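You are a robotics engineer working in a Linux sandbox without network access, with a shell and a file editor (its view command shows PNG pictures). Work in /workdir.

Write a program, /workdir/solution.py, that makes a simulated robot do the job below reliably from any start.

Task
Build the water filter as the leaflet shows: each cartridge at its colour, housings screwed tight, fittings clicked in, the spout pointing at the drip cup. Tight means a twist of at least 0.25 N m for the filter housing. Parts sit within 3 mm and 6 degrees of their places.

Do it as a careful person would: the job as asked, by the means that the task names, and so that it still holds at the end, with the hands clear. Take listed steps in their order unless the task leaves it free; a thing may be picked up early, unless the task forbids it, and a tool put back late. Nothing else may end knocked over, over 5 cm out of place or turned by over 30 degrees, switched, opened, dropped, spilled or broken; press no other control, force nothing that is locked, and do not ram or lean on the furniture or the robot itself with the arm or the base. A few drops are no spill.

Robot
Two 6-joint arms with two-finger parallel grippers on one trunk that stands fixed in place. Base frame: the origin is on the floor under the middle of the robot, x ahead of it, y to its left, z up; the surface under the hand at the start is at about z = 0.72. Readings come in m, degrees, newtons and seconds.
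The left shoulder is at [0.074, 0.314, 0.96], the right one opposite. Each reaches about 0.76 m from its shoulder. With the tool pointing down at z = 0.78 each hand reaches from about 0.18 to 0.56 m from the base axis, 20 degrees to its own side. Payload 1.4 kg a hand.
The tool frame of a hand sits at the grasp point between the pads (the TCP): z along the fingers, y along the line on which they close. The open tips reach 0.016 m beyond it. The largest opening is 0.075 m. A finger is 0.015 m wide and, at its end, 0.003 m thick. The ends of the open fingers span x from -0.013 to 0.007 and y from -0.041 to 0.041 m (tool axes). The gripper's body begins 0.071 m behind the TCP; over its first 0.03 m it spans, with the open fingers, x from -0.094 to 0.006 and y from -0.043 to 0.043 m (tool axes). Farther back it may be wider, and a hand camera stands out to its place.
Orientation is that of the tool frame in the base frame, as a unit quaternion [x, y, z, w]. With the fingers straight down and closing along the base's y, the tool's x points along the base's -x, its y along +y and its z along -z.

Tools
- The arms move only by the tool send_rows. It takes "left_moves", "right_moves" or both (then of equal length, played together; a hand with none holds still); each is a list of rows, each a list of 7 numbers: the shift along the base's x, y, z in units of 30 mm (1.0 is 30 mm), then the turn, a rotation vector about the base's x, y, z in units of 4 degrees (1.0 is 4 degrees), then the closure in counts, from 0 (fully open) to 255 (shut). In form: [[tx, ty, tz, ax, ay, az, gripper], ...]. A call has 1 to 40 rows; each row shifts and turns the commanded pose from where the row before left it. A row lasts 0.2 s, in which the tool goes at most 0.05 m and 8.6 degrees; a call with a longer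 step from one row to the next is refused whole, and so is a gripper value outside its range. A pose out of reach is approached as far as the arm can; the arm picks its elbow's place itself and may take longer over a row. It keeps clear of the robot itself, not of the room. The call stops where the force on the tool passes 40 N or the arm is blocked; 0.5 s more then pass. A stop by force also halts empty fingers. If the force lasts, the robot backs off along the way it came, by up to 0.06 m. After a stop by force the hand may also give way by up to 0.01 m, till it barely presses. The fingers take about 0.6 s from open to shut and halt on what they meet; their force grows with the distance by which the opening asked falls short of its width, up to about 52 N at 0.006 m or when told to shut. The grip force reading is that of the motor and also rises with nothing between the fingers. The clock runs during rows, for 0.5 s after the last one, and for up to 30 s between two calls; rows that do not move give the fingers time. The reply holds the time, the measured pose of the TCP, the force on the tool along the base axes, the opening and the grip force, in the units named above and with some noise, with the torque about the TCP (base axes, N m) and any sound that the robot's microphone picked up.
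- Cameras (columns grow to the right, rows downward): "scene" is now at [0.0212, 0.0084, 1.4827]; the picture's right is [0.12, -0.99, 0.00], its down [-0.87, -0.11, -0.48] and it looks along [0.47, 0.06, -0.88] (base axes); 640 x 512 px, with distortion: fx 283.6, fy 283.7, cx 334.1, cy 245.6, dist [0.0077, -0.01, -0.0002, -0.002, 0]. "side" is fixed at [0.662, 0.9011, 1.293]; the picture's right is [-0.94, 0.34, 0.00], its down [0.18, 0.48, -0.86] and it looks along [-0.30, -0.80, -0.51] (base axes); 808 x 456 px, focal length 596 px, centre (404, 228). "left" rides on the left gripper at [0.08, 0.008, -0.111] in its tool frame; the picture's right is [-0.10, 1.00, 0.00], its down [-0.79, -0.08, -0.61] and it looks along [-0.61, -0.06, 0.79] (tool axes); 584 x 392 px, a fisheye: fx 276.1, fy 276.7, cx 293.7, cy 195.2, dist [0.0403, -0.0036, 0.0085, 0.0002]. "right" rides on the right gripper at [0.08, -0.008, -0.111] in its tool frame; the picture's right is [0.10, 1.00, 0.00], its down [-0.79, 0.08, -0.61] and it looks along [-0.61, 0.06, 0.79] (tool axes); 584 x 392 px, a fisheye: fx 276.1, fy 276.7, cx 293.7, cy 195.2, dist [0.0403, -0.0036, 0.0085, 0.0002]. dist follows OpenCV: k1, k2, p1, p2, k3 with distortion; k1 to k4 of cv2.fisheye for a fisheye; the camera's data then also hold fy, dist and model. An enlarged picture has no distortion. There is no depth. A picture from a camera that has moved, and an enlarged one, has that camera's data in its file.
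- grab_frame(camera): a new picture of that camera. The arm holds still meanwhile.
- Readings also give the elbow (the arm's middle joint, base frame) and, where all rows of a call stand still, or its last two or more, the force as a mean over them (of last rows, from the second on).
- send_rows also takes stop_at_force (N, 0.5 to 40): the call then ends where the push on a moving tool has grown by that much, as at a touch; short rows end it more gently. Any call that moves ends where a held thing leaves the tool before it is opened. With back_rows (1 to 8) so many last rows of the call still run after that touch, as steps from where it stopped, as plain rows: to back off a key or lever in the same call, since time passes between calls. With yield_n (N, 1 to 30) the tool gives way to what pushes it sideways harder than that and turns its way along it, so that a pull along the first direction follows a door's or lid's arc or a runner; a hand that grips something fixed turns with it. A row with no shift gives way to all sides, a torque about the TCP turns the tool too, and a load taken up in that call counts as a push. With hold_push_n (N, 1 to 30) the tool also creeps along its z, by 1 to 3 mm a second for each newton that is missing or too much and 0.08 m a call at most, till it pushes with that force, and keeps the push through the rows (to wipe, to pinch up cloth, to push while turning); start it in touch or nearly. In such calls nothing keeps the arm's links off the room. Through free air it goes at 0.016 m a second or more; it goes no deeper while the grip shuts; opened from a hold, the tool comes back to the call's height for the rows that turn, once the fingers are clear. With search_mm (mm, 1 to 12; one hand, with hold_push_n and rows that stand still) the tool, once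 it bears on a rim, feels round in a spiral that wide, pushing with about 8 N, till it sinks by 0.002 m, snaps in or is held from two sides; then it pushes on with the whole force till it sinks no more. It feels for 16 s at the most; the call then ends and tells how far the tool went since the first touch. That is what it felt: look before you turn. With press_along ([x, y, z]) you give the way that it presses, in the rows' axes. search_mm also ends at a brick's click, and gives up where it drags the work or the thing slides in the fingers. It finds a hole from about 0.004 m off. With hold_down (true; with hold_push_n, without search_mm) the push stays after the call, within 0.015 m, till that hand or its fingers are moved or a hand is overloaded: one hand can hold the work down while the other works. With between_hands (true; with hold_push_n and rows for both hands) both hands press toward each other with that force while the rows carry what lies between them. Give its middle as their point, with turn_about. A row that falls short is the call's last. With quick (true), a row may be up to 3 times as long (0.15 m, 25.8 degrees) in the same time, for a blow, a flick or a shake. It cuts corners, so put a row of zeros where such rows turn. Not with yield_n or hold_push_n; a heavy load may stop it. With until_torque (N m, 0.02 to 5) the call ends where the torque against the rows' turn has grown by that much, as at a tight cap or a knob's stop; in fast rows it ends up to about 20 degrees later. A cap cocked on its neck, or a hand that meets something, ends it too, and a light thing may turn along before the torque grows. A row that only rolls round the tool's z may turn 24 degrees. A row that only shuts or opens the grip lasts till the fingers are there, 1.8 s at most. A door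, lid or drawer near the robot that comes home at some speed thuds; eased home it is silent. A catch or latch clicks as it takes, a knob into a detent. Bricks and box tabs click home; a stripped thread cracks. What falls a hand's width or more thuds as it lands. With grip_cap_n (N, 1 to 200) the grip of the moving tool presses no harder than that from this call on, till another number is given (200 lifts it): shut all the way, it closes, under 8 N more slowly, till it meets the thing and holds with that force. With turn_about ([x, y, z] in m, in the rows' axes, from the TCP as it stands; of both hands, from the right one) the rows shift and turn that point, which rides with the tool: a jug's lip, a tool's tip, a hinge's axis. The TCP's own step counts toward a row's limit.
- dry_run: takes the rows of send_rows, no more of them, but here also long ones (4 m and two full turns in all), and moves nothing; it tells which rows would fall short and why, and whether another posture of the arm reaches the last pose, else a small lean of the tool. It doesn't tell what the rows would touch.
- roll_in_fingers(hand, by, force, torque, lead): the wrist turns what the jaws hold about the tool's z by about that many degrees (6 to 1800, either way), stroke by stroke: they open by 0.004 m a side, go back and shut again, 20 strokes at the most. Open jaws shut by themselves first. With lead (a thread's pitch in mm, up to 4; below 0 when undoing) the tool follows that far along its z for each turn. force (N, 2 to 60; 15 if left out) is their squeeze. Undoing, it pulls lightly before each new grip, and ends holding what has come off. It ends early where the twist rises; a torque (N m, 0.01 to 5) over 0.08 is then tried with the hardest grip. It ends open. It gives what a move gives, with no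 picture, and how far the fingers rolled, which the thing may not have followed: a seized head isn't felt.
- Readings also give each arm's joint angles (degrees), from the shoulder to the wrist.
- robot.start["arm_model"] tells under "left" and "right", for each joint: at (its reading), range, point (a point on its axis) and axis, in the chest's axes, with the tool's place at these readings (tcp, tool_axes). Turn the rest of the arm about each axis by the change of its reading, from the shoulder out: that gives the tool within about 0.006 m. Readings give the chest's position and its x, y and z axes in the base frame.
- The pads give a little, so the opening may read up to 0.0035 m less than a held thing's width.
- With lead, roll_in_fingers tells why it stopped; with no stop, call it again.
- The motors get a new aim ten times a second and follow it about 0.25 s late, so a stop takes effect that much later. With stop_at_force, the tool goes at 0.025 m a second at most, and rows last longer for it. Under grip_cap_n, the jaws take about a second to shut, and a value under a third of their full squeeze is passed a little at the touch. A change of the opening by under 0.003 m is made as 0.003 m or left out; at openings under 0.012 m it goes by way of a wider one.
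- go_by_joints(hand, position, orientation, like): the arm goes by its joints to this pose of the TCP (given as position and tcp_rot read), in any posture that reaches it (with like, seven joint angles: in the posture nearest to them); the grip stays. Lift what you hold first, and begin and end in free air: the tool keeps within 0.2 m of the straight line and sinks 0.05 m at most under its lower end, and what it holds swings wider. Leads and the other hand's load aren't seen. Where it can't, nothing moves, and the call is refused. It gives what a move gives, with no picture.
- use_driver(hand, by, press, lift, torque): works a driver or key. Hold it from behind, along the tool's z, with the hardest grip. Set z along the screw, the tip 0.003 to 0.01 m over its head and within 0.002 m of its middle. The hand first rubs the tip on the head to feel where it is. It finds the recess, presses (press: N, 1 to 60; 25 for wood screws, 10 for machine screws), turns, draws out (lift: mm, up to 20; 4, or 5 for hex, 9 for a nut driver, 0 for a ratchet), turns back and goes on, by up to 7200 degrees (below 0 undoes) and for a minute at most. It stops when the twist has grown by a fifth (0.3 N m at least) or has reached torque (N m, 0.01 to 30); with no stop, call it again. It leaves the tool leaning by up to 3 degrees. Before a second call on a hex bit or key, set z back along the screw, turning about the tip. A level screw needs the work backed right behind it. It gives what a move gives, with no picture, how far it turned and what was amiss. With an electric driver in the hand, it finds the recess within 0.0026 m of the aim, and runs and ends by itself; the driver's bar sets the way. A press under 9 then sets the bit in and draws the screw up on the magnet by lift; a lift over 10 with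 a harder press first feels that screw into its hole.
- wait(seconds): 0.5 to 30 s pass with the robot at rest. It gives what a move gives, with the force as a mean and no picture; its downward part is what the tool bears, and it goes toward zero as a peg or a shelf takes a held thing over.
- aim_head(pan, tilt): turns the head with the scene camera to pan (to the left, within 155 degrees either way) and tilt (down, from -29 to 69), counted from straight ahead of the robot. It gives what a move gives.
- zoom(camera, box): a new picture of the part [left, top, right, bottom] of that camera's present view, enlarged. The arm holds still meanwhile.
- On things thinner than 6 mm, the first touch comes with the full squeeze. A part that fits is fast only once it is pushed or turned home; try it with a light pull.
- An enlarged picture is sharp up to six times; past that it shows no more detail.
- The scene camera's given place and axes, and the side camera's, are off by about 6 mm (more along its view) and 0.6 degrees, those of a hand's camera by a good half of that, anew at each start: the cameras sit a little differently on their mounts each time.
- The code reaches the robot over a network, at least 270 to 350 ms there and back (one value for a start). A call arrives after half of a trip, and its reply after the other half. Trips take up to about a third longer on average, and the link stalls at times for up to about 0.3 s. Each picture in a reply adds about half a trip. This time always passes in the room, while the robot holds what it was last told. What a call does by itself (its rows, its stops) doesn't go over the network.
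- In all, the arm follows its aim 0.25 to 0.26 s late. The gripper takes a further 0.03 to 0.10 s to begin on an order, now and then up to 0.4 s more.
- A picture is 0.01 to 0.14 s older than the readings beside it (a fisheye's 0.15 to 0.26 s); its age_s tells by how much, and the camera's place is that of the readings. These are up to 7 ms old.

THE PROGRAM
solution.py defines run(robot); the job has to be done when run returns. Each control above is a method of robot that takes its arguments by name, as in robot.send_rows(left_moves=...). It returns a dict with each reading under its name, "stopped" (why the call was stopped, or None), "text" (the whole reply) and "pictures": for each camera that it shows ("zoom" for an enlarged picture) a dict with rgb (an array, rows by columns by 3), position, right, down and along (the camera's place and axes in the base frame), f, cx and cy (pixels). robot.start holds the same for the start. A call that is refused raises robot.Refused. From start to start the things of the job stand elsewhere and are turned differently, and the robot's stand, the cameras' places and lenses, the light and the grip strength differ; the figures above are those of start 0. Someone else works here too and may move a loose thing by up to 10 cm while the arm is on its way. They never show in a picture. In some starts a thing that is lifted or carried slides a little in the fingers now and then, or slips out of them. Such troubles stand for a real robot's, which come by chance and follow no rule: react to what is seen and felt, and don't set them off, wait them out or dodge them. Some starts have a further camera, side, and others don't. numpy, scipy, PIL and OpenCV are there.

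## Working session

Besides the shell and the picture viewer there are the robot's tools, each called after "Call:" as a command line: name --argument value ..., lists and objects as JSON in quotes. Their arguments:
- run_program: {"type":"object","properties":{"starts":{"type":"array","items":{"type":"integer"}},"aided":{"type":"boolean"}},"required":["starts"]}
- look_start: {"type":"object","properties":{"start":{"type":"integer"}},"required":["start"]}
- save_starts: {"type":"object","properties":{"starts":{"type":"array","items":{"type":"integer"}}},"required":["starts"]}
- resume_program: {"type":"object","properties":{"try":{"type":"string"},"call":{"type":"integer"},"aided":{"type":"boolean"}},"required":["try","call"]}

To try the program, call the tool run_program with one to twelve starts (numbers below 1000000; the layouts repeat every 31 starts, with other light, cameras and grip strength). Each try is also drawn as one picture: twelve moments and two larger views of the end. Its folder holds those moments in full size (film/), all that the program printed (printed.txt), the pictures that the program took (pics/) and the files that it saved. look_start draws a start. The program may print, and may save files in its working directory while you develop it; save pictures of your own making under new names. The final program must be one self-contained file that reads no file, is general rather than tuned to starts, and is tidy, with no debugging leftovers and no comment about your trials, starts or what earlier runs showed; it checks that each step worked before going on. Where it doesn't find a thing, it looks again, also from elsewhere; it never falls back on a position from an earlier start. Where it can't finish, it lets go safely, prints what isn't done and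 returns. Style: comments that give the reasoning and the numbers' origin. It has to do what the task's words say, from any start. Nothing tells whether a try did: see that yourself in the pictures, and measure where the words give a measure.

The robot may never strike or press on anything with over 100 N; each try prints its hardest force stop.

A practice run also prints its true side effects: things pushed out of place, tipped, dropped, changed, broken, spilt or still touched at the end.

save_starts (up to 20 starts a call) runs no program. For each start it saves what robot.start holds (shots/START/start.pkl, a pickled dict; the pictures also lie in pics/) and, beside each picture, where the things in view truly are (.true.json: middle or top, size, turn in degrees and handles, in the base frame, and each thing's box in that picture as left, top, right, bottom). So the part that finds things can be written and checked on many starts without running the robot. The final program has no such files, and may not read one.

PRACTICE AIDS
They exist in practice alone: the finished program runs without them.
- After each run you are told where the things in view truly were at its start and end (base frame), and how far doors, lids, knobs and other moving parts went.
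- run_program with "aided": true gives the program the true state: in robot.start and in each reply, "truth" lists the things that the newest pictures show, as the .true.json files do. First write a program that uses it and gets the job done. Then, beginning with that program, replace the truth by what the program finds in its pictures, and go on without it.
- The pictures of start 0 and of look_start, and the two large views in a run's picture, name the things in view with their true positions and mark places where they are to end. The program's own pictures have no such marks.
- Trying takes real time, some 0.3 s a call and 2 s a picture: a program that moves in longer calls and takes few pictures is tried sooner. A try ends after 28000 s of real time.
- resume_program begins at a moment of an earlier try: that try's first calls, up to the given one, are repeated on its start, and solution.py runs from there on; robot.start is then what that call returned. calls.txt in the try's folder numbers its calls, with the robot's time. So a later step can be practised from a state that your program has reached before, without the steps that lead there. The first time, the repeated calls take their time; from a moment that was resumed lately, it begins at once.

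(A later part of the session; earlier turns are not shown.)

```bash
                opening = np.repeat([min(grip.width + SPARE, OPEN) for grip in grips], len(kind.turns))
                row[mask] = self.world.stance_costs(
                    arm, tcp, opening, np.maximum(rise_for(thing, T, tcp), rise)).reshape(len(grips), -1)
        thing.T = before
        costs += self.whim * self.draw.random(costs.shape)
        return costs.min(2), costs.argmin(2)

    def final_costs(self, thing, goal, rise, allowed=True):
        suits = np.array([grip.cost for grip in thing.kind.grips])
        return self.grip_costs(thing, goal, rise, allowed & np.isfinite(suits))[0] + suits

    def effort(self, thing, goal, rise):
        """A measure by which to take the easiest of several things first."""
        here = self.grip_costs(thing, thing.T)[0]
        return min((here + self.final_costs(thing, goal, rise, np.isfinite(here))).min(), EASY + STOP + here.min())

    def spare_rests(self, thing, spots=12):
        """Poses in which the thing could be left on the roomiest parts of the table."""
        others = self.world.others(thing) + self.world.room[1:]
        grid = np.stack(np.meshgrid(np.arange(0.26, 0.55, 0.02), np.arange(-0.4, 0.45, 0.02), TABLE + 0.005), -1)
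        grid = grid.reshape(-1, 3)
        room = self.world.distances(grid, others) + self.draw.random(len(grid)) * 0.01
        rests = []
        for _ in range(spots):
            spot = grid[np.argmax(room)] * [1, 1, 0] + Z * TABLE
            room[np.linalg.norm(grid - spot, axis=1) < 0.075] = -1
            for rest in thing.kind.rests:
                ways = headings(thing.kind, rest)
                for R in spin(2, ways[::len(ways) // 8 or 1] + self.draw.random()):
                    T = pose(R, spot - R @ apply(rest, thing.shape.centre) * [1, 1, 0]) @ rest
                    if self.world.distances(apply(T, thing.shape.skin[:, :3]), others).min() > 12 * MM:
                        rests.append(T)
        return rests

    def next_move(self, thing, goal, rise):
        """The first move of the cheapest way to the goal: arm, grip, turn, and where to put the thing."""
        here, turns = self.grip_costs(thing, thing.T)
        there = self.final_costs(thing, goal, rise)
        first, target = here + there, goal
        if first.min() > EASY and np.isfinite(here).any() and np.isfinite(there).any():
            # The grips that serve at either end are enough for one stop; only two stops need them all.
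            for allowed in (np.isfinite(here) | np.isfinite(there), True):
                rests = self.spare_rests(thing)
                costs = np.array([here] + [self.grip_costs(thing, T, allowed=allowed)[0] for T in rests] + [there])
                flat = costs.reshape(len(costs), -1)
                moves = np.array([(row + flat).min(1) for row in flat]) + STOP
                total, after = dijkstra(np.where(np.isfinite(moves), moves, 0), indices=len(flat) - 1,
                                        return_predecessors=True)
                note("stops", thing.kind.name, len(rests), total[0], after[0], after[after[0]] if after[0] >= 0 else -1)
                if np.isfinite(total[0]):
                    first, target = here + costs[after[0]], (rests + [goal])[after[0] - 1]
                    break
        if not np.isfinite(first.min()):
            raise Trouble("no grip serves" + " where it lies" * (not np.isfinite(here).any()))
        a, g = np.unravel_index(np.argmin(first), first.shape)
        note("PLAN", thing.kind.name, first.min(), self.arms[a].hand, g, turns[a, g], target is goal, target[:3, 3])
        return self.arms[a], thing.kind.grips[g], thing.kind.turns[turns[a, g]], target
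E
rm src/h_hands.py; cat > src/i_hands.py <<'E'
from h_plan import *

# ----------------------------------------------------------------------------------------------
# Moving, looking, picking up and putting down
# ----------------------------------------------------------------------------------------------


def done(stopped):
    if stopped:
        raise Trouble(stopped)


def waiting_posture(arm):
    return arm.joints_for(pose(attitude(0, 25 * DEG), [0.25, 0.3 * SIDE[arm.hand], 1.03]))


def disc_round(point, radius):
    return point + radius * np.array([X, -X, Y, -Y])


class Hands:
    def __init__(self, robot):
        self.arms = {hand: Arm(robot, hand) for hand in SIDE}
        self.world = World()
        self.planner = Planner(self.world, self.arms.values())
        self.draw = np.random.default_rng(3)
        self.base = None
        self.active = None      # the arm that is not in its waiting posture
        self.clear = 0.0        # the height to which its TCP must rise before it may go elsewhere

    # ---- moving

    def go(self, arm, q, speed=0.2):
        if self.active not in (None, arm):
            self.park(self.active)
        self.active, self.clear = arm, 0.0
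        legs = self.world.route(arm, q) if joint_room(q) > 0 else None
        if legs is None:
            raise Trouble("no free way")
        for leg in legs:
            done(arm.follow([leg], speed))

    def park(self, arm):
        self.go(arm, waiting_posture(arm))
        self.active = None

    def settle(self, arm, T, point, tolerance):
        """Lands at a pose in free air, until a point of the tool frame is where that pose puts it."""
        for _ in range(4):
            done(arm.land(T))
            miss = apply(arm.tcp, point) - apply(T, point)
            note("land", miss / MM)
            if norm(miss * [1, 1, 0.6]) < tolerance:
                break

    def lift(self, arm, rise):
        way = Z if arm.held else upward(arm.tcp)
        while joint_room(arm.joints_for(shifted(arm.tcp, way * rise))) < 0 < rise:
            rise -= 5 * MM
        if rise > 0:
            done(arm.ease_to(shifted(arm.tcp, way * rise), 6 * MM))

    # ---- looking

    def shoot(self, arm, points):
        view = arm.shoot(points)
        if arm.held:
            arm.held.T = view.T @ inv(arm.mount) @ arm.in_hand
        return view

    def frame(self, arm, thing, *more):
        """A picture that takes in a thing and more points."""
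        if arm.held:
            arm.held.T = arm.tcp @ arm.in_hand
        return self.shoot(arm, np.vstack([thing.centre + 1.2 * (thing.corners - thing.centre), *more]))

    def viewpoints(self, arm, point, near, far, count):
        """Free postures, high over the table, from which the camera sees a point beside the fingers."""
        n, uniform = 4000, self.draw.uniform
        R = attitude(heading(point - waist(arm.hand)) + uniform(-80, 80, n) * DEG, uniform(-15, 50, n) * DEG,
                     uniform(-70, 70, n) * DEG)
        ray = unit(np.stack([uniform(-0.55, 0.55, n), uniform(-0.85, -0.28, n), np.ones(n)], 1))
        T = poses(R, point - np.einsum("nij,nj->ni", R, apply(arm.mount, ray * uniform(near, far, (n, 1)))))
        q = arm.joints_for(T[T[:, 2, 3] > 0.91])
        q = q[joint_room(q) > 6 * DEG][:3 * count]
        return q[self.world.ease(arm, q, arm.opening).min(1) > 3][:count] if len(q) else q

    def look_from_elsewhere(self, point, radius, near=0.22, far=0.36):
        """The arm and a picture of the surroundings of a point, from a new side."""
        arms = sorted(self.arms.values(), key=lambda a: norm(point - waist(a.hand)) - 0.15 * (a is self.active))
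        for arm in arms:
            for q in self.viewpoints(arm, point, near, far, 3)[:1]:
                self.go(arm, q)
                return arm, self.shoot(arm, disc_round(point, radius))
        raise Trouble("no place to look from")

    def locate(self, view, thing, cov, T=None):
        """Fits a thing in a view, leaving out the edges that other things hide."""
        cover([view], self.world.others(thing))
        T = thing.T if T is None else T
        found = fit(view, thing.shape, T, cov)
        for wider in (1.5, 2.5):
            if found.support < 0.7:
                found = max(found, fit(view, thing.shape, T, cov * wider ** 2), key=lambda f: f.support)
        return found

    def see_holder(self, arm, view, holder):
        """Places the base or the block, and what rides on it, as this hand sees it now. Returns a
        function that gives the covariance of that at any point."""
        place = holder.T[:3, 3]
        level = pose(spin(2, heading(holder.T[:3, 0])), [*place[:2], TABLE]) @ holder.kind.rests[0]
        found = self.locate(view, holder, arm.doubt(place) + spread([2 * MM, 2 * MM, MM], [0, 0, DEG]), level)
        note(holder.kind.name, found, holder.T)
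        if found.support < 0.4 and found.count > 60:
            holder.lost = True
            raise Trouble("the %s is not where it was" % holder.kind.name)
        if found.support > 0.4:
            self.world.move(holder, found.T)
        return lambda point: about(point, place) @ found.cov @ about(point, place).T

    def see_loose(self, arm, view, thing):
        """Places a thing that is not held as this hand sees it now."""
        place = thing.T[:3, 3]
        if thing.kind is SPOUT and thing.holder:    # its mirror finish shows its turn, but not its place
            cov = self.see_holder(arm, view, thing.holder)(place) + spread(0.3 * MM, np.array([0.7, 0.7, 4]) * DEG)
        else:
            cov = arm.doubt(place) + about_centre(thing.shape, thing.T, [4, 4, 1], [1.5, 1.5, 4])
        found = self.locate(view, thing, cov)
        note("loose", found, thing.T, colour_match(view, thing.shape, found.T))
        if found.support < 0.5 or colour_match(view, thing.shape, found.T) < 0.35:
            thing.lost = True
            raise Trouble("it is not where it was")
        thing.T = found.T

    def see_held(self, arm, view):
        """Measures how the thing sits in the fingers: it may have slid or tipped between the pads."""
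        thing, tcp = arm.held, view.T @ inv(arm.mount)
        M = about(thing.T[:3, 3], apply(tcp, TIP)) @ np.kron(np.eye(2), tcp[:3, :3])
        found = self.locate(view, thing, M @ spread(np.array([3, 0.7, 3]) * MM, np.array([1, 4, 1]) * DEG) @ M.T)
        note("held", found, thing.T)
        if found.support < 0.4 and found.count > 15:
            raise Trouble("it is not seen in the fingers")
        thing.T, arm.in_hand = found.T, inv(tcp) @ found.T

    # ---- picking up and putting down

    def pick(self, arm, thing, grip, turn):
        relative = turn @ grip.T
        goal, opening = thing.T @ relative, min(grip.width + SPARE, OPEN)
        rise = rise_for(thing, thing.T, goal)
        self.go(arm, arm.joints_for(shifted(goal, upward(goal) * rise)))
        arm.width = grip.width
        arm.grip(opening)
        self.see_loose(arm, self.frame(arm, thing), thing)
        goal = thing.T @ relative
        if not np.isfinite(self.world.stance_costs(arm, goal[None], opening, rise)[0]):
            raise Trouble("seen from close by, that grip has no room")
        self.clear = arm.tcp[2, 3]
        self.settle(arm, shifted(goal, upward(goal) * (rise - 10 * MM)), TIP, 2.5 * MM)
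        for tolerance in (1.6, 2.5, 4):
            done(arm.ease_to(goal))
            if norm(apply(arm.tcp, TIP) - apply(goal, TIP)) < tolerance * MM:
                break
        else:
            raise Trouble("something is in the fingers' way")
        arm.grip(0, grip_cap_n=thing.kind.squeeze)
        note("grip", arm.opening / MM, arm.squeeze, difference(arm.tcp, goal))
        # The pads give by up to 3.5 mm, so thin things read as shut; the picture tells of those.
        if not -6 * MM < arm.opening - grip.width < 3 * MM:
            thing.lost = True
            raise Trouble("the fingers did not close on it")
        arm.hold(thing)
        thing.holder = None
        self.lift(arm, 40 * MM)
        self.clear = 0.0
        self.see_held(arm, self.frame(arm, thing))

    def turn_costs(self, arm, T, rise):
        """What it costs to put the held thing at pose T, for each of its turns."""
        thing, before = arm.held, arm.held.T
        arm.held, thing.T = None, T
        costs = self.world.stance_costs(arm, T @ thing.kind.turns @ inv(arm.in_hand), min(arm.width + SPARE, OPEN), rise)
        arm.held, thing.T = thing, before
        return costs

    def bring(self, arm, T, rise):
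        """Carries the held thing to `rise` above pose T. Returns the turn about its z that suits best."""
        costs = self.turn_costs(arm, T, rise)
        if not np.isfinite(costs.min()):
            raise Trouble("it can't be put there with this grip")
        turn = arm.held.kind.turns[np.argmin(costs)]
        self.go(arm, arm.joints_for(shifted(T @ turn @ inv(arm.in_hand), Z * rise)), 0.15)
        self.clear = arm.tcp[2, 3]
        return turn

    def let_go(self, arm):
        thing = arm.held
        arm.hold(None)
        thing.T = arm.tcp @ arm.in_hand
        arm.grip(min(arm.width + SPARE, OPEN))
        self.lift(arm, rise_for(thing, thing.T, arm.tcp))
        self.clear = 0.0

    def put_down(self, arm, T):
        """Leaves the held thing on the table. The aim lies 2 mm deep, so that it surely touches."""
        thing = arm.held
        T = T @ self.bring(arm, T, 35 * MM)
        self.see_held(arm, self.frame(arm, thing))
        self.settle(arm, shifted(T @ inv(arm.in_hand), Z * 15 * MM), arm.in_hand[:3, 3], 4 * MM)
        done(arm.ease_to(shifted(T @ inv(arm.in_hand), Z * -2 * MM)))
        self.let_go(arm)
        thing.T = pose(T[:3, :3], [*thing.T[:2, 3], T[2, 3]])
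        self.see_loose(arm, self.frame(arm, thing), thing)

    def put_aside(self, arm):
        """Leaves the held thing wherever there is room near by."""
        thing = arm.held
        thing.T = arm.tcp @ arm.in_hand
        rests = self.planner.spare_rests(thing)
        costs = [self.turn_costs(arm, T, 35 * MM).min() + 3 * norm(T[:3, 3] - thing.T[:3, 3]) for T in rests]
        if not np.isfinite(min(costs, default=np.inf)):
            raise Trouble("no room to put it down")
        self.put_down(arm, rests[int(np.argmin(costs))])
E
cat > src/j_survey.py <<'E'
from i_hands import *

# ----------------------------------------------------------------------------------------------
# Getting to know the arms and the table, and finding things again
# ----------------------------------------------------------------------------------------------
# Postures whose pictures together cover the table, for the left arm and mirrored for the right one:
# x, y, z of the TCP, lean and bearing.
SURVEY = ((0.34, 0.10, 1.0, 15, -20), (0.24, 0.10, 0.98, 0, -20), (0.24, 0.30, 0.98, -10, 0),
          (0.35, 0.31, 1.0, 3, 12), (0.43, 0.30, 1.0, 20, 0), (0.44, 0.20, 1.02, 32, 10))
# What the leaflet lists, and what that stands in; tall things first, since they hide the others.
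STOCK = [(kind, 1) for kind in CARTRIDGES[::-1]] + [(HOUSING, 3), (BLOCK, 1), (RING, 3), (CUP, 1), (DISC, 3), (GRID, 1),
                                                    (KNOB, 1), (NIPPLE, 1)]
RACK_TOP = 12


class Surveyor(Hands):
    def sweep(self, arm, postures=SURVEY, scatter=0.0):
        """Wide pictures from postures over the table."""
        s = SIDE[arm.hand]
        for posture in postures:
            x, y, z, lean, bearing = posture + scatter * self.draw.uniform(-1, 1, 5) * [0.05, 0.05, 0.01, 10, 25]
            q = arm.joints_for(pose(attitude(s * bearing * DEG, lean * DEG), [x, s * y, z]))
            if joint_room(q) > 0 and self.world.ease(arm, q[None], arm.opening).min() > 2:
                self.go(arm, q, 0.25)
                for left, right in ((-1.15, 0.05), (-0.05, 1.15)):
                    yield self.shoot(arm, apply(arm.tcp @ arm.mount, [[left, -0.95, 1], [right, 0.25, 1]]))

    def survey(self, scatter=0.0):
        arms = sorted(self.arms.values(), key=lambda arm: arm is not self.active)
        return [view for arm in arms for view in self.sweep(arm, scatter=scatter)]

    def wake(self):
        """Raises both arms and finds where each camera sits on its hand."""
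        for arm in self.arms.values():
            arm.agree()
            done(arm.follow([waiting_posture(arm)]))
        for arm in self.arms.values():
            for _ in range(3):
                if arm.find_fingers():
                    break
                self.look_from_elsewhere(np.array([0.35, 0.25 * SIDE[arm.hand], TABLE]), 0.1, 0.3, 0.4)

    def spot_base(self):
        """The base, by its blue label, as an arm that is not yet calibrated sees it."""
        for scatter in (0, 1, 1):
            for arm in self.arms.values():
                for q in self.viewpoints(arm, np.array([0.45, 0.02, TABLE]), 0.36, 0.46, 2 + scatter):
                    self.go(arm, q, 0.25)
                    view = self.shoot(arm, disc_round(np.array([0.45, 0.02, TABLE]), 0.22))
                    for group in filter(None, guesses(view, BASE)):
                        found = best_of(view, BASE.shape, group, arm.doubt(group[0][:3, 3]))
                        note("spot", found, found.T)
                        if found.support > 0.7 and found.share > 0.6:
                            return arm, [(view.q, view.side, inv(view.T) @ found.T, found.cov)]
        raise Trouble("the base is not found")

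    def sight_base(self, arm, base, sightings):
        """Looks at the base from the eight postures that tell most about the arm's errors (each time
        the one that adds most information). Returns where this arm takes the base to be."""
        middle = base[:3, 3] + Z * 0.03
        postures = list(self.viewpoints(arm, middle, 0.25, 0.45, 150))
        noise = np.repeat([0.6 * MM, 0.15 * DEG], 3)[:, None]
        gains = [J.T @ J for J in (arm.error_jacobian(q, 0, middle) / noise * ERROR_SIZE for q in postures)]
        known, chosen = np.eye(len(ERROR_SIZE)), []
        while len(sightings) < 8 and postures:
            while len(chosen) + len(sightings) < 8 and postures:
                k = int(np.argmax([np.linalg.slogdet(known + gain)[1] for gain in gains]))
                known += gains.pop(k)
                chosen.append(postures.pop(k))
            while chosen:
                self.go(arm, chosen.pop(int(np.argmin([norm(q - arm.q) for q in chosen]))), 0.25)
                view = self.shoot(arm, apply(base, BASE.shape.corners * 1.2))
                found = self.locate(view, Thing(BASE, base), 2 * arm.doubt(base[:3, 3]))
                note("cal", found, base)
                if found.support > 0.6 and found.share > 0.4:
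                    sightings.append((view.q, view.side, inv(view.T) @ found.T, found.cov))
                    base = calibrate(arm, sightings, base, True)
        return base

    def learn_arms(self):
        """Calibrates both arms on the base, which is taken to stand midway between their verdicts."""
        first, sightings = self.spot_base()
        seen = first.tcp @ first.mount @ sightings[0][2]
        base = calibrate(first, sightings, pose(spin(2, heading(seen[:3, 0])), [*seen[:2, 3], TABLE]) @ BASE.rests[0], True)
        records, verdicts = {arm: sightings if arm is first else [] for arm in self.arms.values()}, []
        for arm in sorted(records, key=lambda arm: arm is not first):
            base = self.sight_base(arm, base, records[arm])
            verdicts.append(base)
        base = nudged(verdicts[0], difference(verdicts[1], verdicts[0]) / 2)
        for arm, sightings in records.items():
            calibrate(arm, sightings, base, False)
        note("base at", base[:3, 3] / MM, heading(base[:3, 0]) / DEG, difference(*verdicts) / MM)
        self.base = Thing(BASE, base)
        self.world.things.append(self.base)

    def find_furniture(self, views):
        """The table's corner gives the walls and the neighbouring work place, which is kept clear of."""
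        world = self.world
        corners = [pose(None, [x, y, TABLE]) for x in np.arange(0.15, 0.24, 0.01) for y in np.arange(-0.58, -0.4, 0.01)]
        table = find_among(views, TABLE_TOP, world.things, corners)
        if table is None:
            return False
        x, y, _ = table.T[:3, 3]
        boards = [pose(spin(2, turn * DEG), [x + dx, y + dy, TABLE]) @ LEAFLET.rests[0] for turn in (-5, -2, 1, 4)
                  for dx in np.arange(0.36, 0.425, 0.01) for dy in np.arange(0.45, 0.56, 0.015)]
        leaflet = find_among(views, LEAFLET, world.things, boards)
        if leaflet is None:
            return False
        world.screens = [leaflet, Thing(LEAFLET, pose(None, [x + 0.385, y + 1.155, TABLE]) @ LEAFLET.rests[0]),
                         obstacle((0.15, 0.945, 0), (0.32, 2, 0.05), table.T)]
        world.room[2:] = [obstacle((-1, -1, 0), (2, y, 2)), obstacle((x + 0.58, -1, 0), (2, 2, 2)),
                          obstacle((0.05, 1.1, 0), (0.4, 2, 0.2), table.T)]
        return True

    def of_kind(self, kind):
        return [thing for thing in self.world.things if thing.kind is kind]

    def find_spout(self, views, known):
        for block in self.of_kind(BLOCK):
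            spout = find_among(views, SPOUT, known, block.T @ poses(spin(2, np.arange(36) * 10 * DEG), Z * BLOCK_TOP * MM))
            if spout:
                turn = heading((inv(block.T) @ spout.T)[:3, 0])
                return [Thing(SPOUT, block.T @ pose(spin(2, turn), Z * BLOCK_TOP * MM), block)]
        return []

    def take_stock(self):
        """Finds the furniture and all things, with more pictures from other places while any is missing."""
        world, views = self.world, []
        for scatter in (0, 1, 1):
            views += self.survey(scatter)
            for kind, count in STOCK:
                if len(self.of_kind(kind)) < count:
                    world.things += find(views, kind, world.others(None), count - len(self.of_kind(kind)),
                                         (RACK_TOP, 0) if kind is RING else (0,))
            if not self.of_kind(SPOUT):
                world.things += self.find_spout(views, world.others(None))
            furnished = world.screens or self.find_furniture(views)
            missing = [kind.name for kind, count in STOCK + [(SPOUT, 1)] if len(self.of_kind(kind)) < count]
            if furnished and not missing:
                break
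        else:
            raise Trouble("not found: " + ", ".join(missing or ["the table's corner and the leaflet"]))
        rack = find_among(views, RACK, world.others(None), [
            pose(R, [*ring.T[:2, 3], TABLE]) for ring in self.of_kind(RING) for R in spin(2, headings(RACK, np.eye(4)))])
        world.things += [rack] if rack else []

    def find_again(self, thing):
        """Looks round the place where a thing was last seen, and then over the whole table."""
        views, spot = [], np.r_[thing.centre[:2], TABLE + 0.02]
        for stage in range(5):
            if stage < 3:
                views += [self.look_from_elsewhere(spot, 0.17)[1] for _ in range(2 - min(stage, 1))]
            else:
                views += self.survey(stage - 3)
            known = [t for t in self.world.others(thing) if t.holder is not thing and not t.lost]
            if thing.kind is SPOUT:
                found = self.find_spout(views, known)
            else:
                found = find(views, thing.kind, known, levels=(0,)) or find(views, thing.kind, known, levels=(RACK_TOP, DECK))
            if found:
                self.world.move(thing, min(found[0].T @ thing.kind.turns, key=lambda T: norm(difference(T, thing.T)[3:])))
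                thing.holder, thing.lost = found[0].holder, False
                return
        raise Trouble("the %s is not found" % thing.kind.name)
E
cat > src/k_job.py <<'E'
from j_survey import *

# ----------------------------------------------------------------------------------------------
# The job
# ----------------------------------------------------------------------------------------------
ATTEMPTS = 9
SCREW_GRIP = 108 * MM   # so high on a housing that the fingers pass over the neighbours' discs


class Seat:
    """Where a thing is to end on the base (mm, degrees), and how it gets there.

    gates: the heights above that place at which it has to find its way onto or into something, each
    with the seat whose thing forms that gate, if any. release: the height at which it is let go.
    proud: how much too high it may then look, which is well under the lowest gate."""

    def __init__(self, kind, place, gates, release, proud, turn=0):
        self.kind, self.gates, self.release, self.proud = kind, gates, release * MM, proud * MM
        self.T = pose(spin(2, turn * DEG), np.multiply(place, MM))
        self.thing = None       # the thing that sits there
        self.fast = kind is not HOUSING

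    @property
    def rise(self):
        return (self.gates[0][0] + 25) * MM


def leaflet_steps():
    """The seats, step by step. Within a step the leaflet leaves the order free."""
    rings = [Seat(RING, (x, COLLAR_Y, DECK), [(17, None)], 17, 4.5) for x in COLLAR_X]
    cartridges = [Seat(kind, (x, COLLAR_Y, DECK), [(24.6, None)], 1, 7) for kind, x in zip(CARTRIDGES, COLLAR_X)]
    discs = [Seat(DISC, (x, COLLAR_Y, DECK + CAP_TOP), [(10, under)], 0, 5) for under, x in zip(cartridges, COLLAR_X)]
    housings = [Seat(HOUSING, (x, COLLAR_Y, DECK + 4), [(111, under), (13.4, None)], 3, 11.5)
                for under, x in zip(discs, COLLAR_X)]
    cup = Seat(CUP, (FRAME_X, FRAME_Y, SHELF), [(4.4, None)], -1.5, 3)
    grid = Seat(GRID, (FRAME_X, FRAME_Y, SHELF + 4), [(15.6, None)], -2, 5)
    knob, nipple, spout = (Seat(kind, (SOCKETS[name][0], SOCKET_Y, SOCKETS[name][1]), [(length, None)], 0, 3.5, 180)
                           for kind, name, length in ((KNOB, "knob", STEM), (NIPPLE, "nipple", STEM),
                                                      (SPOUT, "spout", SPOUT_STEM)))
    return [rings, cartridges, discs, housings, [cup], [grid], [knob, nipple], [spout]]


class Job(Surveyor):
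    def __init__(self, robot):
        super().__init__(robot)
        self.refused = robot.Refused
        self.steps = leaflet_steps()
        self.seats = [seat for step in self.steps for seat in step]

    # ---- putting a thing on its seat

    def fetch(self, seat):
        """Takes the easiest loose thing of the seat's kind, in a grip that serves there."""
        used = [other.thing for other in self.seats]
        things = [thing for thing in self.of_kind(seat.kind) if thing not in used]
        if len(things) > 1:
            things.sort(key=lambda thing: self.planner.effort(thing, self.base.T @ seat.T, seat.rise + 5 * MM))
        for _ in range(4):
            goal = self.base.T @ seat.T
            arm, grip, turn, target = self.planner.next_move(things[0], goal, seat.rise + 5 * MM)
            self.pick(arm, things[0], grip, turn)
            if target is goal:
                return arm
            self.put_down(arm, target)
        raise Trouble("no grip serves")

    def take_aim(self, arm, seat, under):
        """Looks at the held thing and the base in one picture, so that the arm's errors drop out.
        Returns the pose to aim at, which follows the top of the thing underneath, since that may lean."""
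        view = self.frame(arm, arm.held, disc_round(apply(self.base.T, seat.T[:3, 3] * [1, 0.3, 0] + Z * 0.03), 0.08))
        self.see_held(arm, view)
        doubt = self.see_holder(arm, view, self.base)
        aim = self.base.T @ seat.T
        if under:
            T, play = self.base.T @ under.T, 2 * MM if under.kind is DISC else 0.5 * MM
            found = self.locate(view, under.thing, doubt(T[:3, 3]) + spread([play, play, 0.3 * MM], 1.2 * DEG), T)
            note("under", found, T)
            if found.support > 0.4:
                top = Z * under.thing.shape.corners[:, 2].max() - Z * 5 * MM
                under.thing.T, aim = found.T, shifted(aim, (apply(found.T, top) - apply(T, top)) * [1, 1, 0])
        return aim

    def pass_gate(self, arm, seat, turn, gate, under):
        """Shakes the held thing down through a gate; after a miss it circles on the way."""
        def goal(height, across=(0, 0)):
            return shifted(aim @ turn, aim[:3, :3] @ [*across, height]) @ inv(arm.in_hand)

        def height():
            T = inv(aim) @ arm.tcp @ arm.in_hand
            note("at", T[:3, 3] / MM, T[:2, 2] / DEG, arm.force)
            return T[2, 3]

        depth = min(9 * MM, gate - seat.release)
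        for attempt in range(5):
            aim = self.take_aim(arm, seat, under)
            self.settle(arm, goal(gate + 10 * MM), arm.in_hand[:3, 3], 1.5 * MM)
            if attempt == 0:
                aim = self.take_aim(arm, seat, under)
            if depth <= 0:
                done(arm.ease_to(goal(gate), 2 * MM))
                height()
                return goal
            rows, radius = 18 + 6 * min(attempt, 2), 1.5 * MM * min(attempt, 2)
            done(arm.shake([goal(gate + 7 * MM - (7 * MM + depth) * k / rows,
                                 radius * min(1, 2 * k / rows, (rows - k) / 3) * np.array([np.cos(0.7 * k), np.sin(0.7 * k)]))
                            for k in range(1, rows + 1)]))
            passed = gate - min(3.5 * MM, 0.35 * depth)
            if height() < passed:
                self.see_held(arm, self.frame(arm, arm.held))       # it may have slid up in the fingers instead
                if height() < passed + MM:
                    return goal
            self.lift(arm, gate + 12 * MM - height())
        raise Trouble("it does not go in")

    def click(self, arm):
        """Pushes a fitting harder and harder, up to the 30 N that any push fit needs, till it snaps."""
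        arm.heard = ""
        for force in (8, 14, 20, 26, 32, 36):
            stopped = arm.exert(-force * np.eye(6)[2], arm.in_hand[:3, 3])
            note("push", force, arm.force, arm.heard, stopped)
            if stopped or "snap" in arm.heard or "click" in arm.heard:
                break
        arm.relax()
        return "snap" in arm.heard or "click" in arm.heard

    def measure(self, arm, view, seat, thing):
        """How a thing lies relative to its seat; None if it isn't seen there."""
        self.see_holder(arm, view, self.base)
        found = self.locate(view, thing, spread(np.array([2, 2, 5]) * MM, 3 * DEG), self.base.T @ seat.T)
        T = inv(self.base.T @ seat.T) @ found.T
        note("seated", thing.kind.name, found.support, found.count, T[:3, 3] / MM, T[:2, 2] / DEG, heading(T[:3, 0]) / DEG)
        if found.support < 0.5:
            return None
        thing.T = found.T
        return T

    def sits(self, arm, seat, thing, proud):
        """Whether a thing is on its seat; a doubtful picture is followed by others from elsewhere."""
        thing.T = self.base.T @ seat.T
        view = self.frame(arm, thing, disc_round(thing.T[:3, 3], 0.09))
        for look in range(3):
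            T = self.measure(arm, view, seat, thing)
            askew = T is not None and not thing.kind.round and abs(wrap(heading(T[:3, 0]), np.pi)) > 5.5 * DEG
            if T is not None and norm(T[:2, 3]) < 3.5 * MM and T[2, 3] < proud and T[2, 2] > np.cos(5.5 * DEG) and not askew:
                thing.T = self.base.T @ seat.T @ pose(None, Z * max(T[2, 3], 0) * (not seat.fast))
                return True
            if look < 2:
                arm, view = self.look_from_elsewhere(thing.centre, 0.1, 0.18, 0.3)
        thing.lost = T is None
        return False

    def install(self, seat):
        arm = self.fetch(seat)
        thing = arm.held
        turn = self.bring(arm, self.base.T @ seat.T, seat.rise)
        for k, (gate, under) in enumerate(seat.gates):
            goal = self.pass_gate(arm, seat, turn, gate * MM, under)
            lower = (seat.gates[k + 1][0] + 17) * MM if k + 1 < len(seat.gates) else seat.release
            if lower < gate * MM - 9 * MM:
                done(arm.ease_to(goal(lower)))
        clicked = thing.kind not in (KNOB, NIPPLE, SPOUT) or self.click(arm)
        self.let_go(arm)
        thing.holder = self.base
        if not (self.sits(arm, seat, thing, seat.proud) and clicked):
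            raise Trouble("it does not sit as it should")
        seat.thing = thing

    # ---- screwing

    def screw_grip(self, thing, lean, bearing):
        R = attitude(bearing, lean)
        return poses(R, thing.T[:3, 3] + Z * SCREW_GRIP - R @ PAD)

    def stroke(self, thing):
        """The arm, lean and range of bearings that give the longest free stroke round a housing."""
        strokes = []
        for arm in self.arms.values():
            bearings = heading(thing.T[:3, 3] - waist(arm.hand)) + np.arange(-110, 111, 5) * DEG
            for lean in np.arange(0, 51, 10) * DEG:
                costs = self.world.stance_costs(arm, self.screw_grip(thing, lean, bearings), 0.068, 45 * MM)
                for first in range(len(bearings)):
                    for last in range(first + 4, len(bearings)):
                        worst = costs[first:last + 1].max()
                        strokes.append((worst + 2 / (bearings[last] - bearings[first]) + (lean > 41 * DEG),
                                        arm, lean, bearings[last], bearings[first]))
        cost, *stroke = min(strokes, key=lambda s: s[0] + self.planner.whim * self.draw.random())
        note("STROKE", cost, stroke[0].hand, np.array(stroke[1:]) / DEG)
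        if not np.isfinite(cost):
            raise Trouble("no room to turn it")
        return stroke

    def twist(self, arm):
        """The torque with which the hand turns the housing, clockwise from above."""
        return (arm.torque - np.cross(arm.tcp[:3, :3] @ PAD, arm.force))[2]

    def tighten(self, arm):
        """Leans on the housing with 0.8 N m, of which about 0.55 arrive. Tells whether it held against
        well over the 0.25 N m asked for, twice in a row."""
        arm.grip(0, grip_cap_n=40)
        held = 0
        for attempt in range(8):
            done(arm.exert(-0.8 * np.eye(6)[5], PAD))
            note("twist", self.twist(arm), heading(arm.tcp[:3, 1]) / DEG, arm.force)
            held = held + 1 if self.twist(arm) > 0.4 else 0
            if held == 2 or self.twist(arm) < 0.15 or joint_room(arm.q) < 3 * DEG:
                break
        arm.relax()
        return held == 2

    def screw(self, seat):
        """Turns a housing down in strokes: two turns of a 4 mm thread. The grip of a stroke slips at
        0.5 N m, so that the end of the thread can't be rammed."""
        thing = seat.thing
        arm, lean, start, end = self.stroke(thing)
        self.go(arm, arm.joints_for(shifted(self.screw_grip(thing, lean, start), Z * 45 * MM)))
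        arm.width = 0.068 - SPARE
        arm.grip(0.068)
        self.clear = arm.tcp[2, 3]
        self.settle(arm, shifted(self.screw_grip(thing, lean, start), Z * 35 * MM), PAD, 2.5 * MM)
        turned_by, tight, stiff = 0.0, False, False
        while not tight and turned_by < 1500 * DEG:
            view = self.frame(arm, thing, disc_round(thing.T[:3, 3], 0.08))
            self.see_holder(arm, view, self.base)
            found = self.locate(view, thing, spread(np.array([1, 1, 2]) * MM, DEG))
            note("housing", found, thing.T, (inv(self.base.T @ seat.T) @ found.T)[:3, 3] / MM)
            if found.support > 0.5:
                thing.T = pose(thing.T[:3, :3], found.T[:3, 3])
            done(arm.ease_to(self.screw_grip(thing, lean, start)))
            tight = stiff and self.tighten(arm)
            if not tight:
                arm.grip(0, grip_cap_n=25)
                bearings = np.linspace(start, end, int((start - end) / (5 * DEG)) + 2)
                path = [shifted(T, -Z * MM * (1 + 4 * (start - b) / (2 * np.pi)))
                        for b, T in zip(bearings, self.screw_grip(thing, lean, bearings))]
                before = heading(arm.tcp[:3, 1])
                stopped = arm.follow([arm.exact_joints_for(T) for T in path[1:]], 0.12, until_torque=0.3)
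                gone = (before - heading(arm.tcp[:3, 1]) + 0.5) % (2 * np.pi) - 0.5
                turned_by += gone
                stiff = bool(stopped) or self.twist(arm) > 0.2 or turned_by > 800 * DEG
                note("stroke", gone / DEG, turned_by / DEG, self.twist(arm), stopped, difference(arm.tcp, path[-1])[:3] / MM)
                arm.relax()
            arm.grip(0.068)
            if not tight:
                thing.T = shifted(thing.T, -Z * 4 * MM * gone / (2 * np.pi))
                back = np.linspace(start - gone, start, int(gone / (8 * DEG)) + 3)[1:]
                done(arm.follow([arm.exact_joints_for(T) for T in self.screw_grip(thing, lean, back)], 0.2))
        self.lift(arm, 45 * MM)
        self.clear = 0.0
        seat.fast = True
        seat.fast = self.sits(arm, seat, thing, 3 * MM) and tight
        if not seat.fast:
            raise Trouble("it is not screwed down tight")

    # ---- the whole

    def recover(self):
        """Brings the working hand into the clear, empties it, and finds whatever has gone missing."""
        arm = self.active
        if arm and arm.held:
            try:
                if arm.opening < arm.width - 6 * MM:
                    raise Trouble("the fingers are empty")
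                self.see_held(arm, self.frame(arm, arm.held))
            except Trouble:
                arm.held.lost = True
                arm.hold(None)
        if arm and not arm.held and arm.opening < arm.width + SPARE / 2:
            arm.grip(min(arm.width + SPARE, OPEN))
        if arm and self.clear:
            self.lift(arm, self.clear - arm.tcp[2, 3])
            self.clear = 0.0
        if arm and arm.held:
            self.put_aside(arm)
        for thing in self.world.things:
            if thing.lost:
                self.find_again(thing)

    def persist(self, step, *arguments):
        """Tries a step till it works, each time a little differently."""
        for attempt in range(ATTEMPTS):
            self.planner.whim = 0.25 * attempt
            try:
                self.recover()
                return step(*arguments)
            except (Trouble, self.refused) as trouble:
                note("TROUBLE", step.__name__, trouble)
                last = trouble
        raise Trouble(str(last))

    def build(self):
        self.wake()
        self.persist(self.learn_arms)
        self.take_stock()
        for step in self.steps:
            # Far seats first, as seen from where the things lie, so that none is built in.
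            source = np.mean([thing.centre for seat in step for thing in self.of_kind(seat.kind)], 0)
            for seat in sorted(step, key=lambda seat: -norm(apply(self.base.T, seat.T[:3, 3]) - source)):
                if seat.thing is None:
                    self.persist(self.install, seat)
                if not seat.fast:
                    self.persist(self.screw, seat)

    def withdraw(self):
        for thing in self.world.things:
            thing.lost = False
        self.persist(lambda: self.active and self.park(self.active))


def run(robot):
    job = Job(robot)
    for stage in (job.build, job.withdraw):
        try:
            stage()
        except (Trouble, robot.Refused) as trouble:
            print("Stopped:", trouble)
    undone = [seat.kind.name + " not screwed tight" * bool(seat.thing) for seat in job.seats if not (seat.thing and seat.fast)]
    print("Not done: " + ", ".join(undone) if undone else "The water filter is built.")
E
python3 - <<'E'
p='/workdir/src/f_world.py';t=open(p).read()
t=t.replace('''        self.room = [obstacle((-1, -1, 0), (2, 2, TABLE)), obstacle((-0.1, -0.45, 0.79), (0.165, 0.45, 0.845))]
''','''        # The table and the robot's own platform. Until the rest has been seen, the arms keep over the
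        # tallest thing of the job and well away from where walls and leaflet may be.
        self.room = [obstacle((-1, -1, 0), (2, 2, TABLE)), obstacle((-0.1, -0.45, 0.79), (0.165, 0.45, 0.845)),
                     obstacle((0.1, -1, 0), (2, 2, 0.875)), obstacle((-1, -1, 0), (2, -0.42, 2)),
                     obstacle((0, -1, 0), (1, 2, 1), pose(spin(1, 25 * DEG), [0.52, 0, TABLE]))]
''')
open(p,'w').write(t)
E
```

```text
(no output)
```

```bash
cd /workdir; ls; wc -l src/*.py dev/*.py; cat dev/build.py; cat dev/hooks.py
```

```text
dev
kin0.py
lay.py
pics
runs
shots
solution.py
src
start0
    81 src/a_geom.py
    96 src/b_kin.py
   357 src/c_fit.py
   295 src/d_shapes.py
   327 src/e_arm.py
   175 src/f_world.py
   163 src/g_find.py
    88 src/h_plan.py
   223 src/i_hands.py
   164 src/j_survey.py
   317 src/k_job.py
    40 dev/aid.py
    11 dev/build.py
    36 dev/det.py
    17 dev/errm.py
    37 dev/errm2.py
    40 dev/fitbase.py
     5 dev/fits.py
   111 dev/hooks.py
   101 dev/k.py
    18 dev/lay.py
    25 dev/off.py
    11 dev/plot.py
    77 dev/shapes1.py
    21 dev/sheet.py
    76 dev/util.py
    43 dev/x1.py
    11 dev/x10.py
    17 dev/x11.py
    13 dev/x12.py
    61 dev/x2.py
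    10 dev/x3.py
     6 dev/x4.py
    18 dev/x5.py
    25 dev/x6.py
    33 dev/x7.py
     7 dev/x8.py
    20 dev/x9.py
  3176 total
"""build.py [experiment.py|-] : concatenates src/*.py into solution.py; with an argument adds dev hooks"""
import sys,glob,re
parts=[]
for f in sorted(glob.glob('/workdir/src/*.py')):
    t=re.sub(r'^from [a-z]_\w+ import \*\n','',open(f).read(),flags=re.M).strip('\n')
    parts.append(t)
for f in sys.argv[1:2]:
    parts.append(open('/workdir/dev/hooks.py').read())
    if f!='-': parts.append(open(f).read())
open('/workdir/solution.py','w').write('\n\n\n'.join(parts)+'\n')
compile(open('/workdir/solution.py').read(),'solution.py','exec')
import pickle, time, os, sys, glob, traceback
np.set_printoptions(precision=2, suppress=True, linewidth=200)
cv2.setNumThreads(1)
U6=np.repeat([MM,DEG],3)
def dump(name,obj): pickle.dump(obj,open(name+'.pkl','wb'))
def pack(view): return dict(pic=dict(rgb=view.rgb,f=view.f,cx=view.centre[0]+.5,cy=view.centre[1]+.5),T=view.T)
class Spy:
    calls=0;t=0;log=[];pics=0
    def __init__(s,robot): s._r=robot;s.start=robot.start;s.Refused=robot.Refused
    def __getattr__(s,n):
        f=getattr(s._r,n)
        def g(**k):
            r=f(**k);Spy.calls+=1;Spy.t=r.get('time_s',Spy.t)
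            if n=='send_rows' and (r['stopped'] or 'out of reach' in r['text'] or 'sound' in r or 'heard' in r['text']):
                note('REPLY',r['stopped'],{a:b for a,b in r.items() if not a.startswith(('left_','right_','chest','head','time','text','pictures','stopped','truth'))})
            return r
        return g
def note(*w):
    w=list(w)
    if len(w)>2 and isinstance(w[1],Fit):
        f=w[1];w[1:3]=['sup %.2f n %d sh %.2f'%(f.support,f.count,f.share),difference(f.T,w[2])/U6]
    w=[round(float(x),2) if isinstance(x,(float,np.floating)) else x for x in w]
    if w[0]=='grip': w[-1]=w[-1]/U6
    print('#%d %.0fs'%(Spy.calls,Spy.t),*w,file=open('notes.txt','a'))
_read=Arm.read
def _r(self,reply):
    _read(self,reply);self.reply=reply
Arm.read=_r
_send=Arm.send
def _s(self,aims,**k):
    a0,q0=self.aim,self.q;r=_send(self,aims,**k);pickle.dump(dict(call=Spy.calls,hand=self.hand,aim0=a0,q0=q0,aims=np.array(aims),aim=self.aim,q=self.q,force=self.force,torque=self.torque,opening=self.opening,squeeze=self.squeeze,held=self.held and self.held.kind.name,who=sys._getframe(1).f_code.co_name,stop=r),open('moves.pkl','ab'));return r
Arm.send=_s
_vi=View.__init__
def _v(self,p,T): _vi(self,p,T);self.key=(p.get('position'),p.get('along'),p['f'])
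View.__init__=_v
_locate=Hands.locate
def _l(self,view,thing,cov,T=None):
    f=_locate(self,view,thing,cov,T)
    if not hasattr(view,'marked'): view.marked=view.rgb[...,::-1].copy();view.marked[view.free==0]//=2;view.call=Spy.calls
    pickle.dump(dict(call=view.call,kind=thing.kind.name,viewT=view.T,f=view.f,key=view.key,free=np.packbits(view.free[::2,::2]),T0=thing.T if T is None else T,cov=cov,T=f.T,sup=f.support,who=sys._getframe(1).f_code.co_name,covers=[(t.kind.name,t.T) for t in self.world.things if t is not thing]),open('fits.pkl','ab'))
    o=Outline(view,thing.shape,f.T,most=1000)
    if o.count:
        gap,clear=o.match(2*o.grain)
        for u,g,c in zip(o.pixels,gap,clear): cv2.circle(view.marked,tuple((u*16).astype(int).tolist()),16,(0,255,0) if abs(g)<1.2*o.grain and c>.25 else (255,0,255),-1,cv2.LINE_AA,4)
    os.makedirs('fits',exist_ok=True);cv2.imwrite('fits/%04d.jpg'%view.call,view.marked)
    return f
Hands.locate=_l
class _P(pickle.Pickler):
    def persistent_id(s,o):
        if isinstance(o,Spy): return 'robot'
        if isinstance(o,Kind) and o.name in KINDS_BY_NAME: return 'K'+o.name
        if isinstance(o,Shape):
            for k in KINDS_BY_NAME.values():
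                if k.shape is o: return 'S'+k.name
        if isinstance(o,type) and o.__name__ in globals() and globals()[o.__name__] is o and o.__module__==Arm.__module__: return 'C'+o.__name__
KINDS_BY_NAME={k.name:k for k in [v for v in list(globals().values()) if isinstance(v,Kind)]+CARTRIDGES}
def checkpoint(job,tag):
    for a in job.arms.values(): a.reply=None;a.heard=''
    with open('ck_%s.pkl'%tag,'wb') as f: _P(f).dump((Spy.calls,job))
    print('checkpoint',tag,'call',Spy.calls)
def restore(robot,path):
    class U(pickle.Unpickler):
        def persistent_load(s,p): return robot if p=='robot' else globals()[p[1:]] if p[0]=='C' else KINDS_BY_NAME[p[1:]] if p[0]=='K' else KINDS_BY_NAME[p[1:]].shape
    Spy.calls,job=U(open(glob.glob('/workdir/runs/'+path)[0],'rb')).load()
    for t in job.world.things: t.shape=t.kind.shape;t.T=pose(Rotation.from_matrix(t.T[:3,:3]).as_matrix(),t.T[:3,3])
    for a in job.arms.values():
        if not hasattr(a,'bias_cov'): a.bias,a.bias_cov=np.zeros(7),np.diag(np.r_[[0.15*DEG]*6,0]**2)
    return job
def rel(job,thing,seat): 
    T=inv(job.base.T@seat)@thing.T;return np.r_[T[:3,3]/MM,T[:2,2]/DEG]
def see_both(job,arm,at,r=.075):
    arm.held.T=arm.tcp@arm.in_hand;c=apply(job.base.T,at)
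    v=job.shoot(arm,np.vstack([arm.held.corners,c+r*np.array([X,-X,Y,-Y])]));job.see_held(arm,v);job.see_base(arm,v)
def see_seated(job,arm,thing,seat,r=.075,cov=None):
    c=(job.base.T@seat)[:3,3];thing.T=job.base.T@seat
    v=job.shoot(arm,np.vstack([thing.corners,c+r*np.array([X,-X,Y,-Y])]));job.see_base(arm,v)
    f=job.locate(v,thing,spread(np.array([2,2,8])*MM,6*DEG) if cov is None else cov,job.base.T@seat);thing.T=f.T;note('seated',f.support,f.count,rel(job,thing,seat))
def brief(r): return {a:b for a,b in r.items() if not a.startswith(('left_','right_','left j','right j','chest','head','time','text','pictures','truth'))}
class Put:
    def __init__(s,job,thing,seat,entry,mate=None,arm=None):
        s.job,s.thing,s.seat,s.entry,s.mate=job,thing,seat,entry*MM,mate;s.aim=seat;s.arm=arm;s.S=np.eye(4)
    def fetch(s):
        job,thing=s.job,s.thing;rise=s.entry+.025
        cost,arm,grip,turn=job.direct_plan(thing,job.base.T@s.seat,rise+.005);note('PLAN',thing.kind.name,cost,arm.hand,thing.kind.grips.index(grip),turn);s.arm=arm
        if not np.isfinite(cost): raise Trouble('no plan')
        job.pick(arm,thing,grip,turn);job.see_held(arm,job.frame(arm,thing));s.S=job.bring(arm,job.base.T@s.seat,rise);return s
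    def goal(s,up,off=(0,0)): B=s.job.base.T;return shifted(B@s.aim@s.S,B[:3,:3]@np.r_[off,up])@inv(s.arm.in_hand)
    def look(s,mate=True):
        job,arm,seat=s.job,s.arm,s.seat
        arm.held.T=arm.tcp@arm.in_hand;c=apply(job.base.T,seat[:3,3]*[1,.3,0]+[0,0,.03])
        v=job.shoot(arm,np.vstack([arm.held.corners,c+.08*np.array([X,-X,Y,-Y])]));job.see_held(arm,v);cov=job.see_base(arm,v)
        if s.mate and mate:
            m=s.mate;T=job.base.T@at(seat[0,3]/MM,COLLAR_Y,DECK+(0 if m.kind is not DISC else CAP_TOP));M=about(T[:3,3],job.base.T[:3,3])
            f=job.locate(v,m,M@cov@M.T+spread(np.array([.5,.5,.3] if m.kind is not DISC else [2,2,.3])*MM,1.2*DEG),T);m.T=f.T
            top=apply(inv(job.base.T)@f.T,Z*(.11 if m.kind is not DISC else .005));s.aim=pose(seat[:3,:3],[top[0],top[1],seat[2,3]]);note('mate',f.support,(s.aim-seat)[:2,3]/MM)
        s.state('seen')
    def state(s,tag): s.thing.T=s.arm.tcp@s.arm.in_hand;r=rel(s.job,s.thing,s.aim);note(tag,r,s.arm.force);return r[2]*MM
    def enter(s,entry=None,depth=.009):
        job,arm=s.job,s.arm;entry=s.entry if entry is None else entry
        for attempt in range(5):
            s.look();job.settle(arm,s.goal(entry+.01),arm.in_hand[:3,3],1.5*MM)
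            if attempt==0: s.look(entry+.01>s.entry and not(s.mate and entry<.02))
            if depth<=0: arm.ease_to(s.goal(entry),2*MM);s.state('at');return
            R=.0015*min(attempt,2);n=18+6*min(attempt,2)
            arm.shake([s.goal(entry+.007-(.007+depth)*k/n,R*min(1,k/(n*.5),(n-k)/3)*np.array([np.cos(k*.7),np.sin(k*.7)])) for k in range(1,n+1)])
            if s.state('entered')<entry-min(.0035,depth*.5): return
            job.lift(arm,.015)
        raise Trouble('stuck')
    def down(s,h): s.arm.ease_to(s.goal(h));return s.state('down')
    def leave(s): s.job.let_go(s.arm);see_seated(s.job,s.arm,s.thing,s.seat,.09);s.job.mounted.append(s.thing)
at=lambda x,y,z,yaw=0: pose(spin(2,yaw*DEG),np.array([x,y,z])*MM)
```

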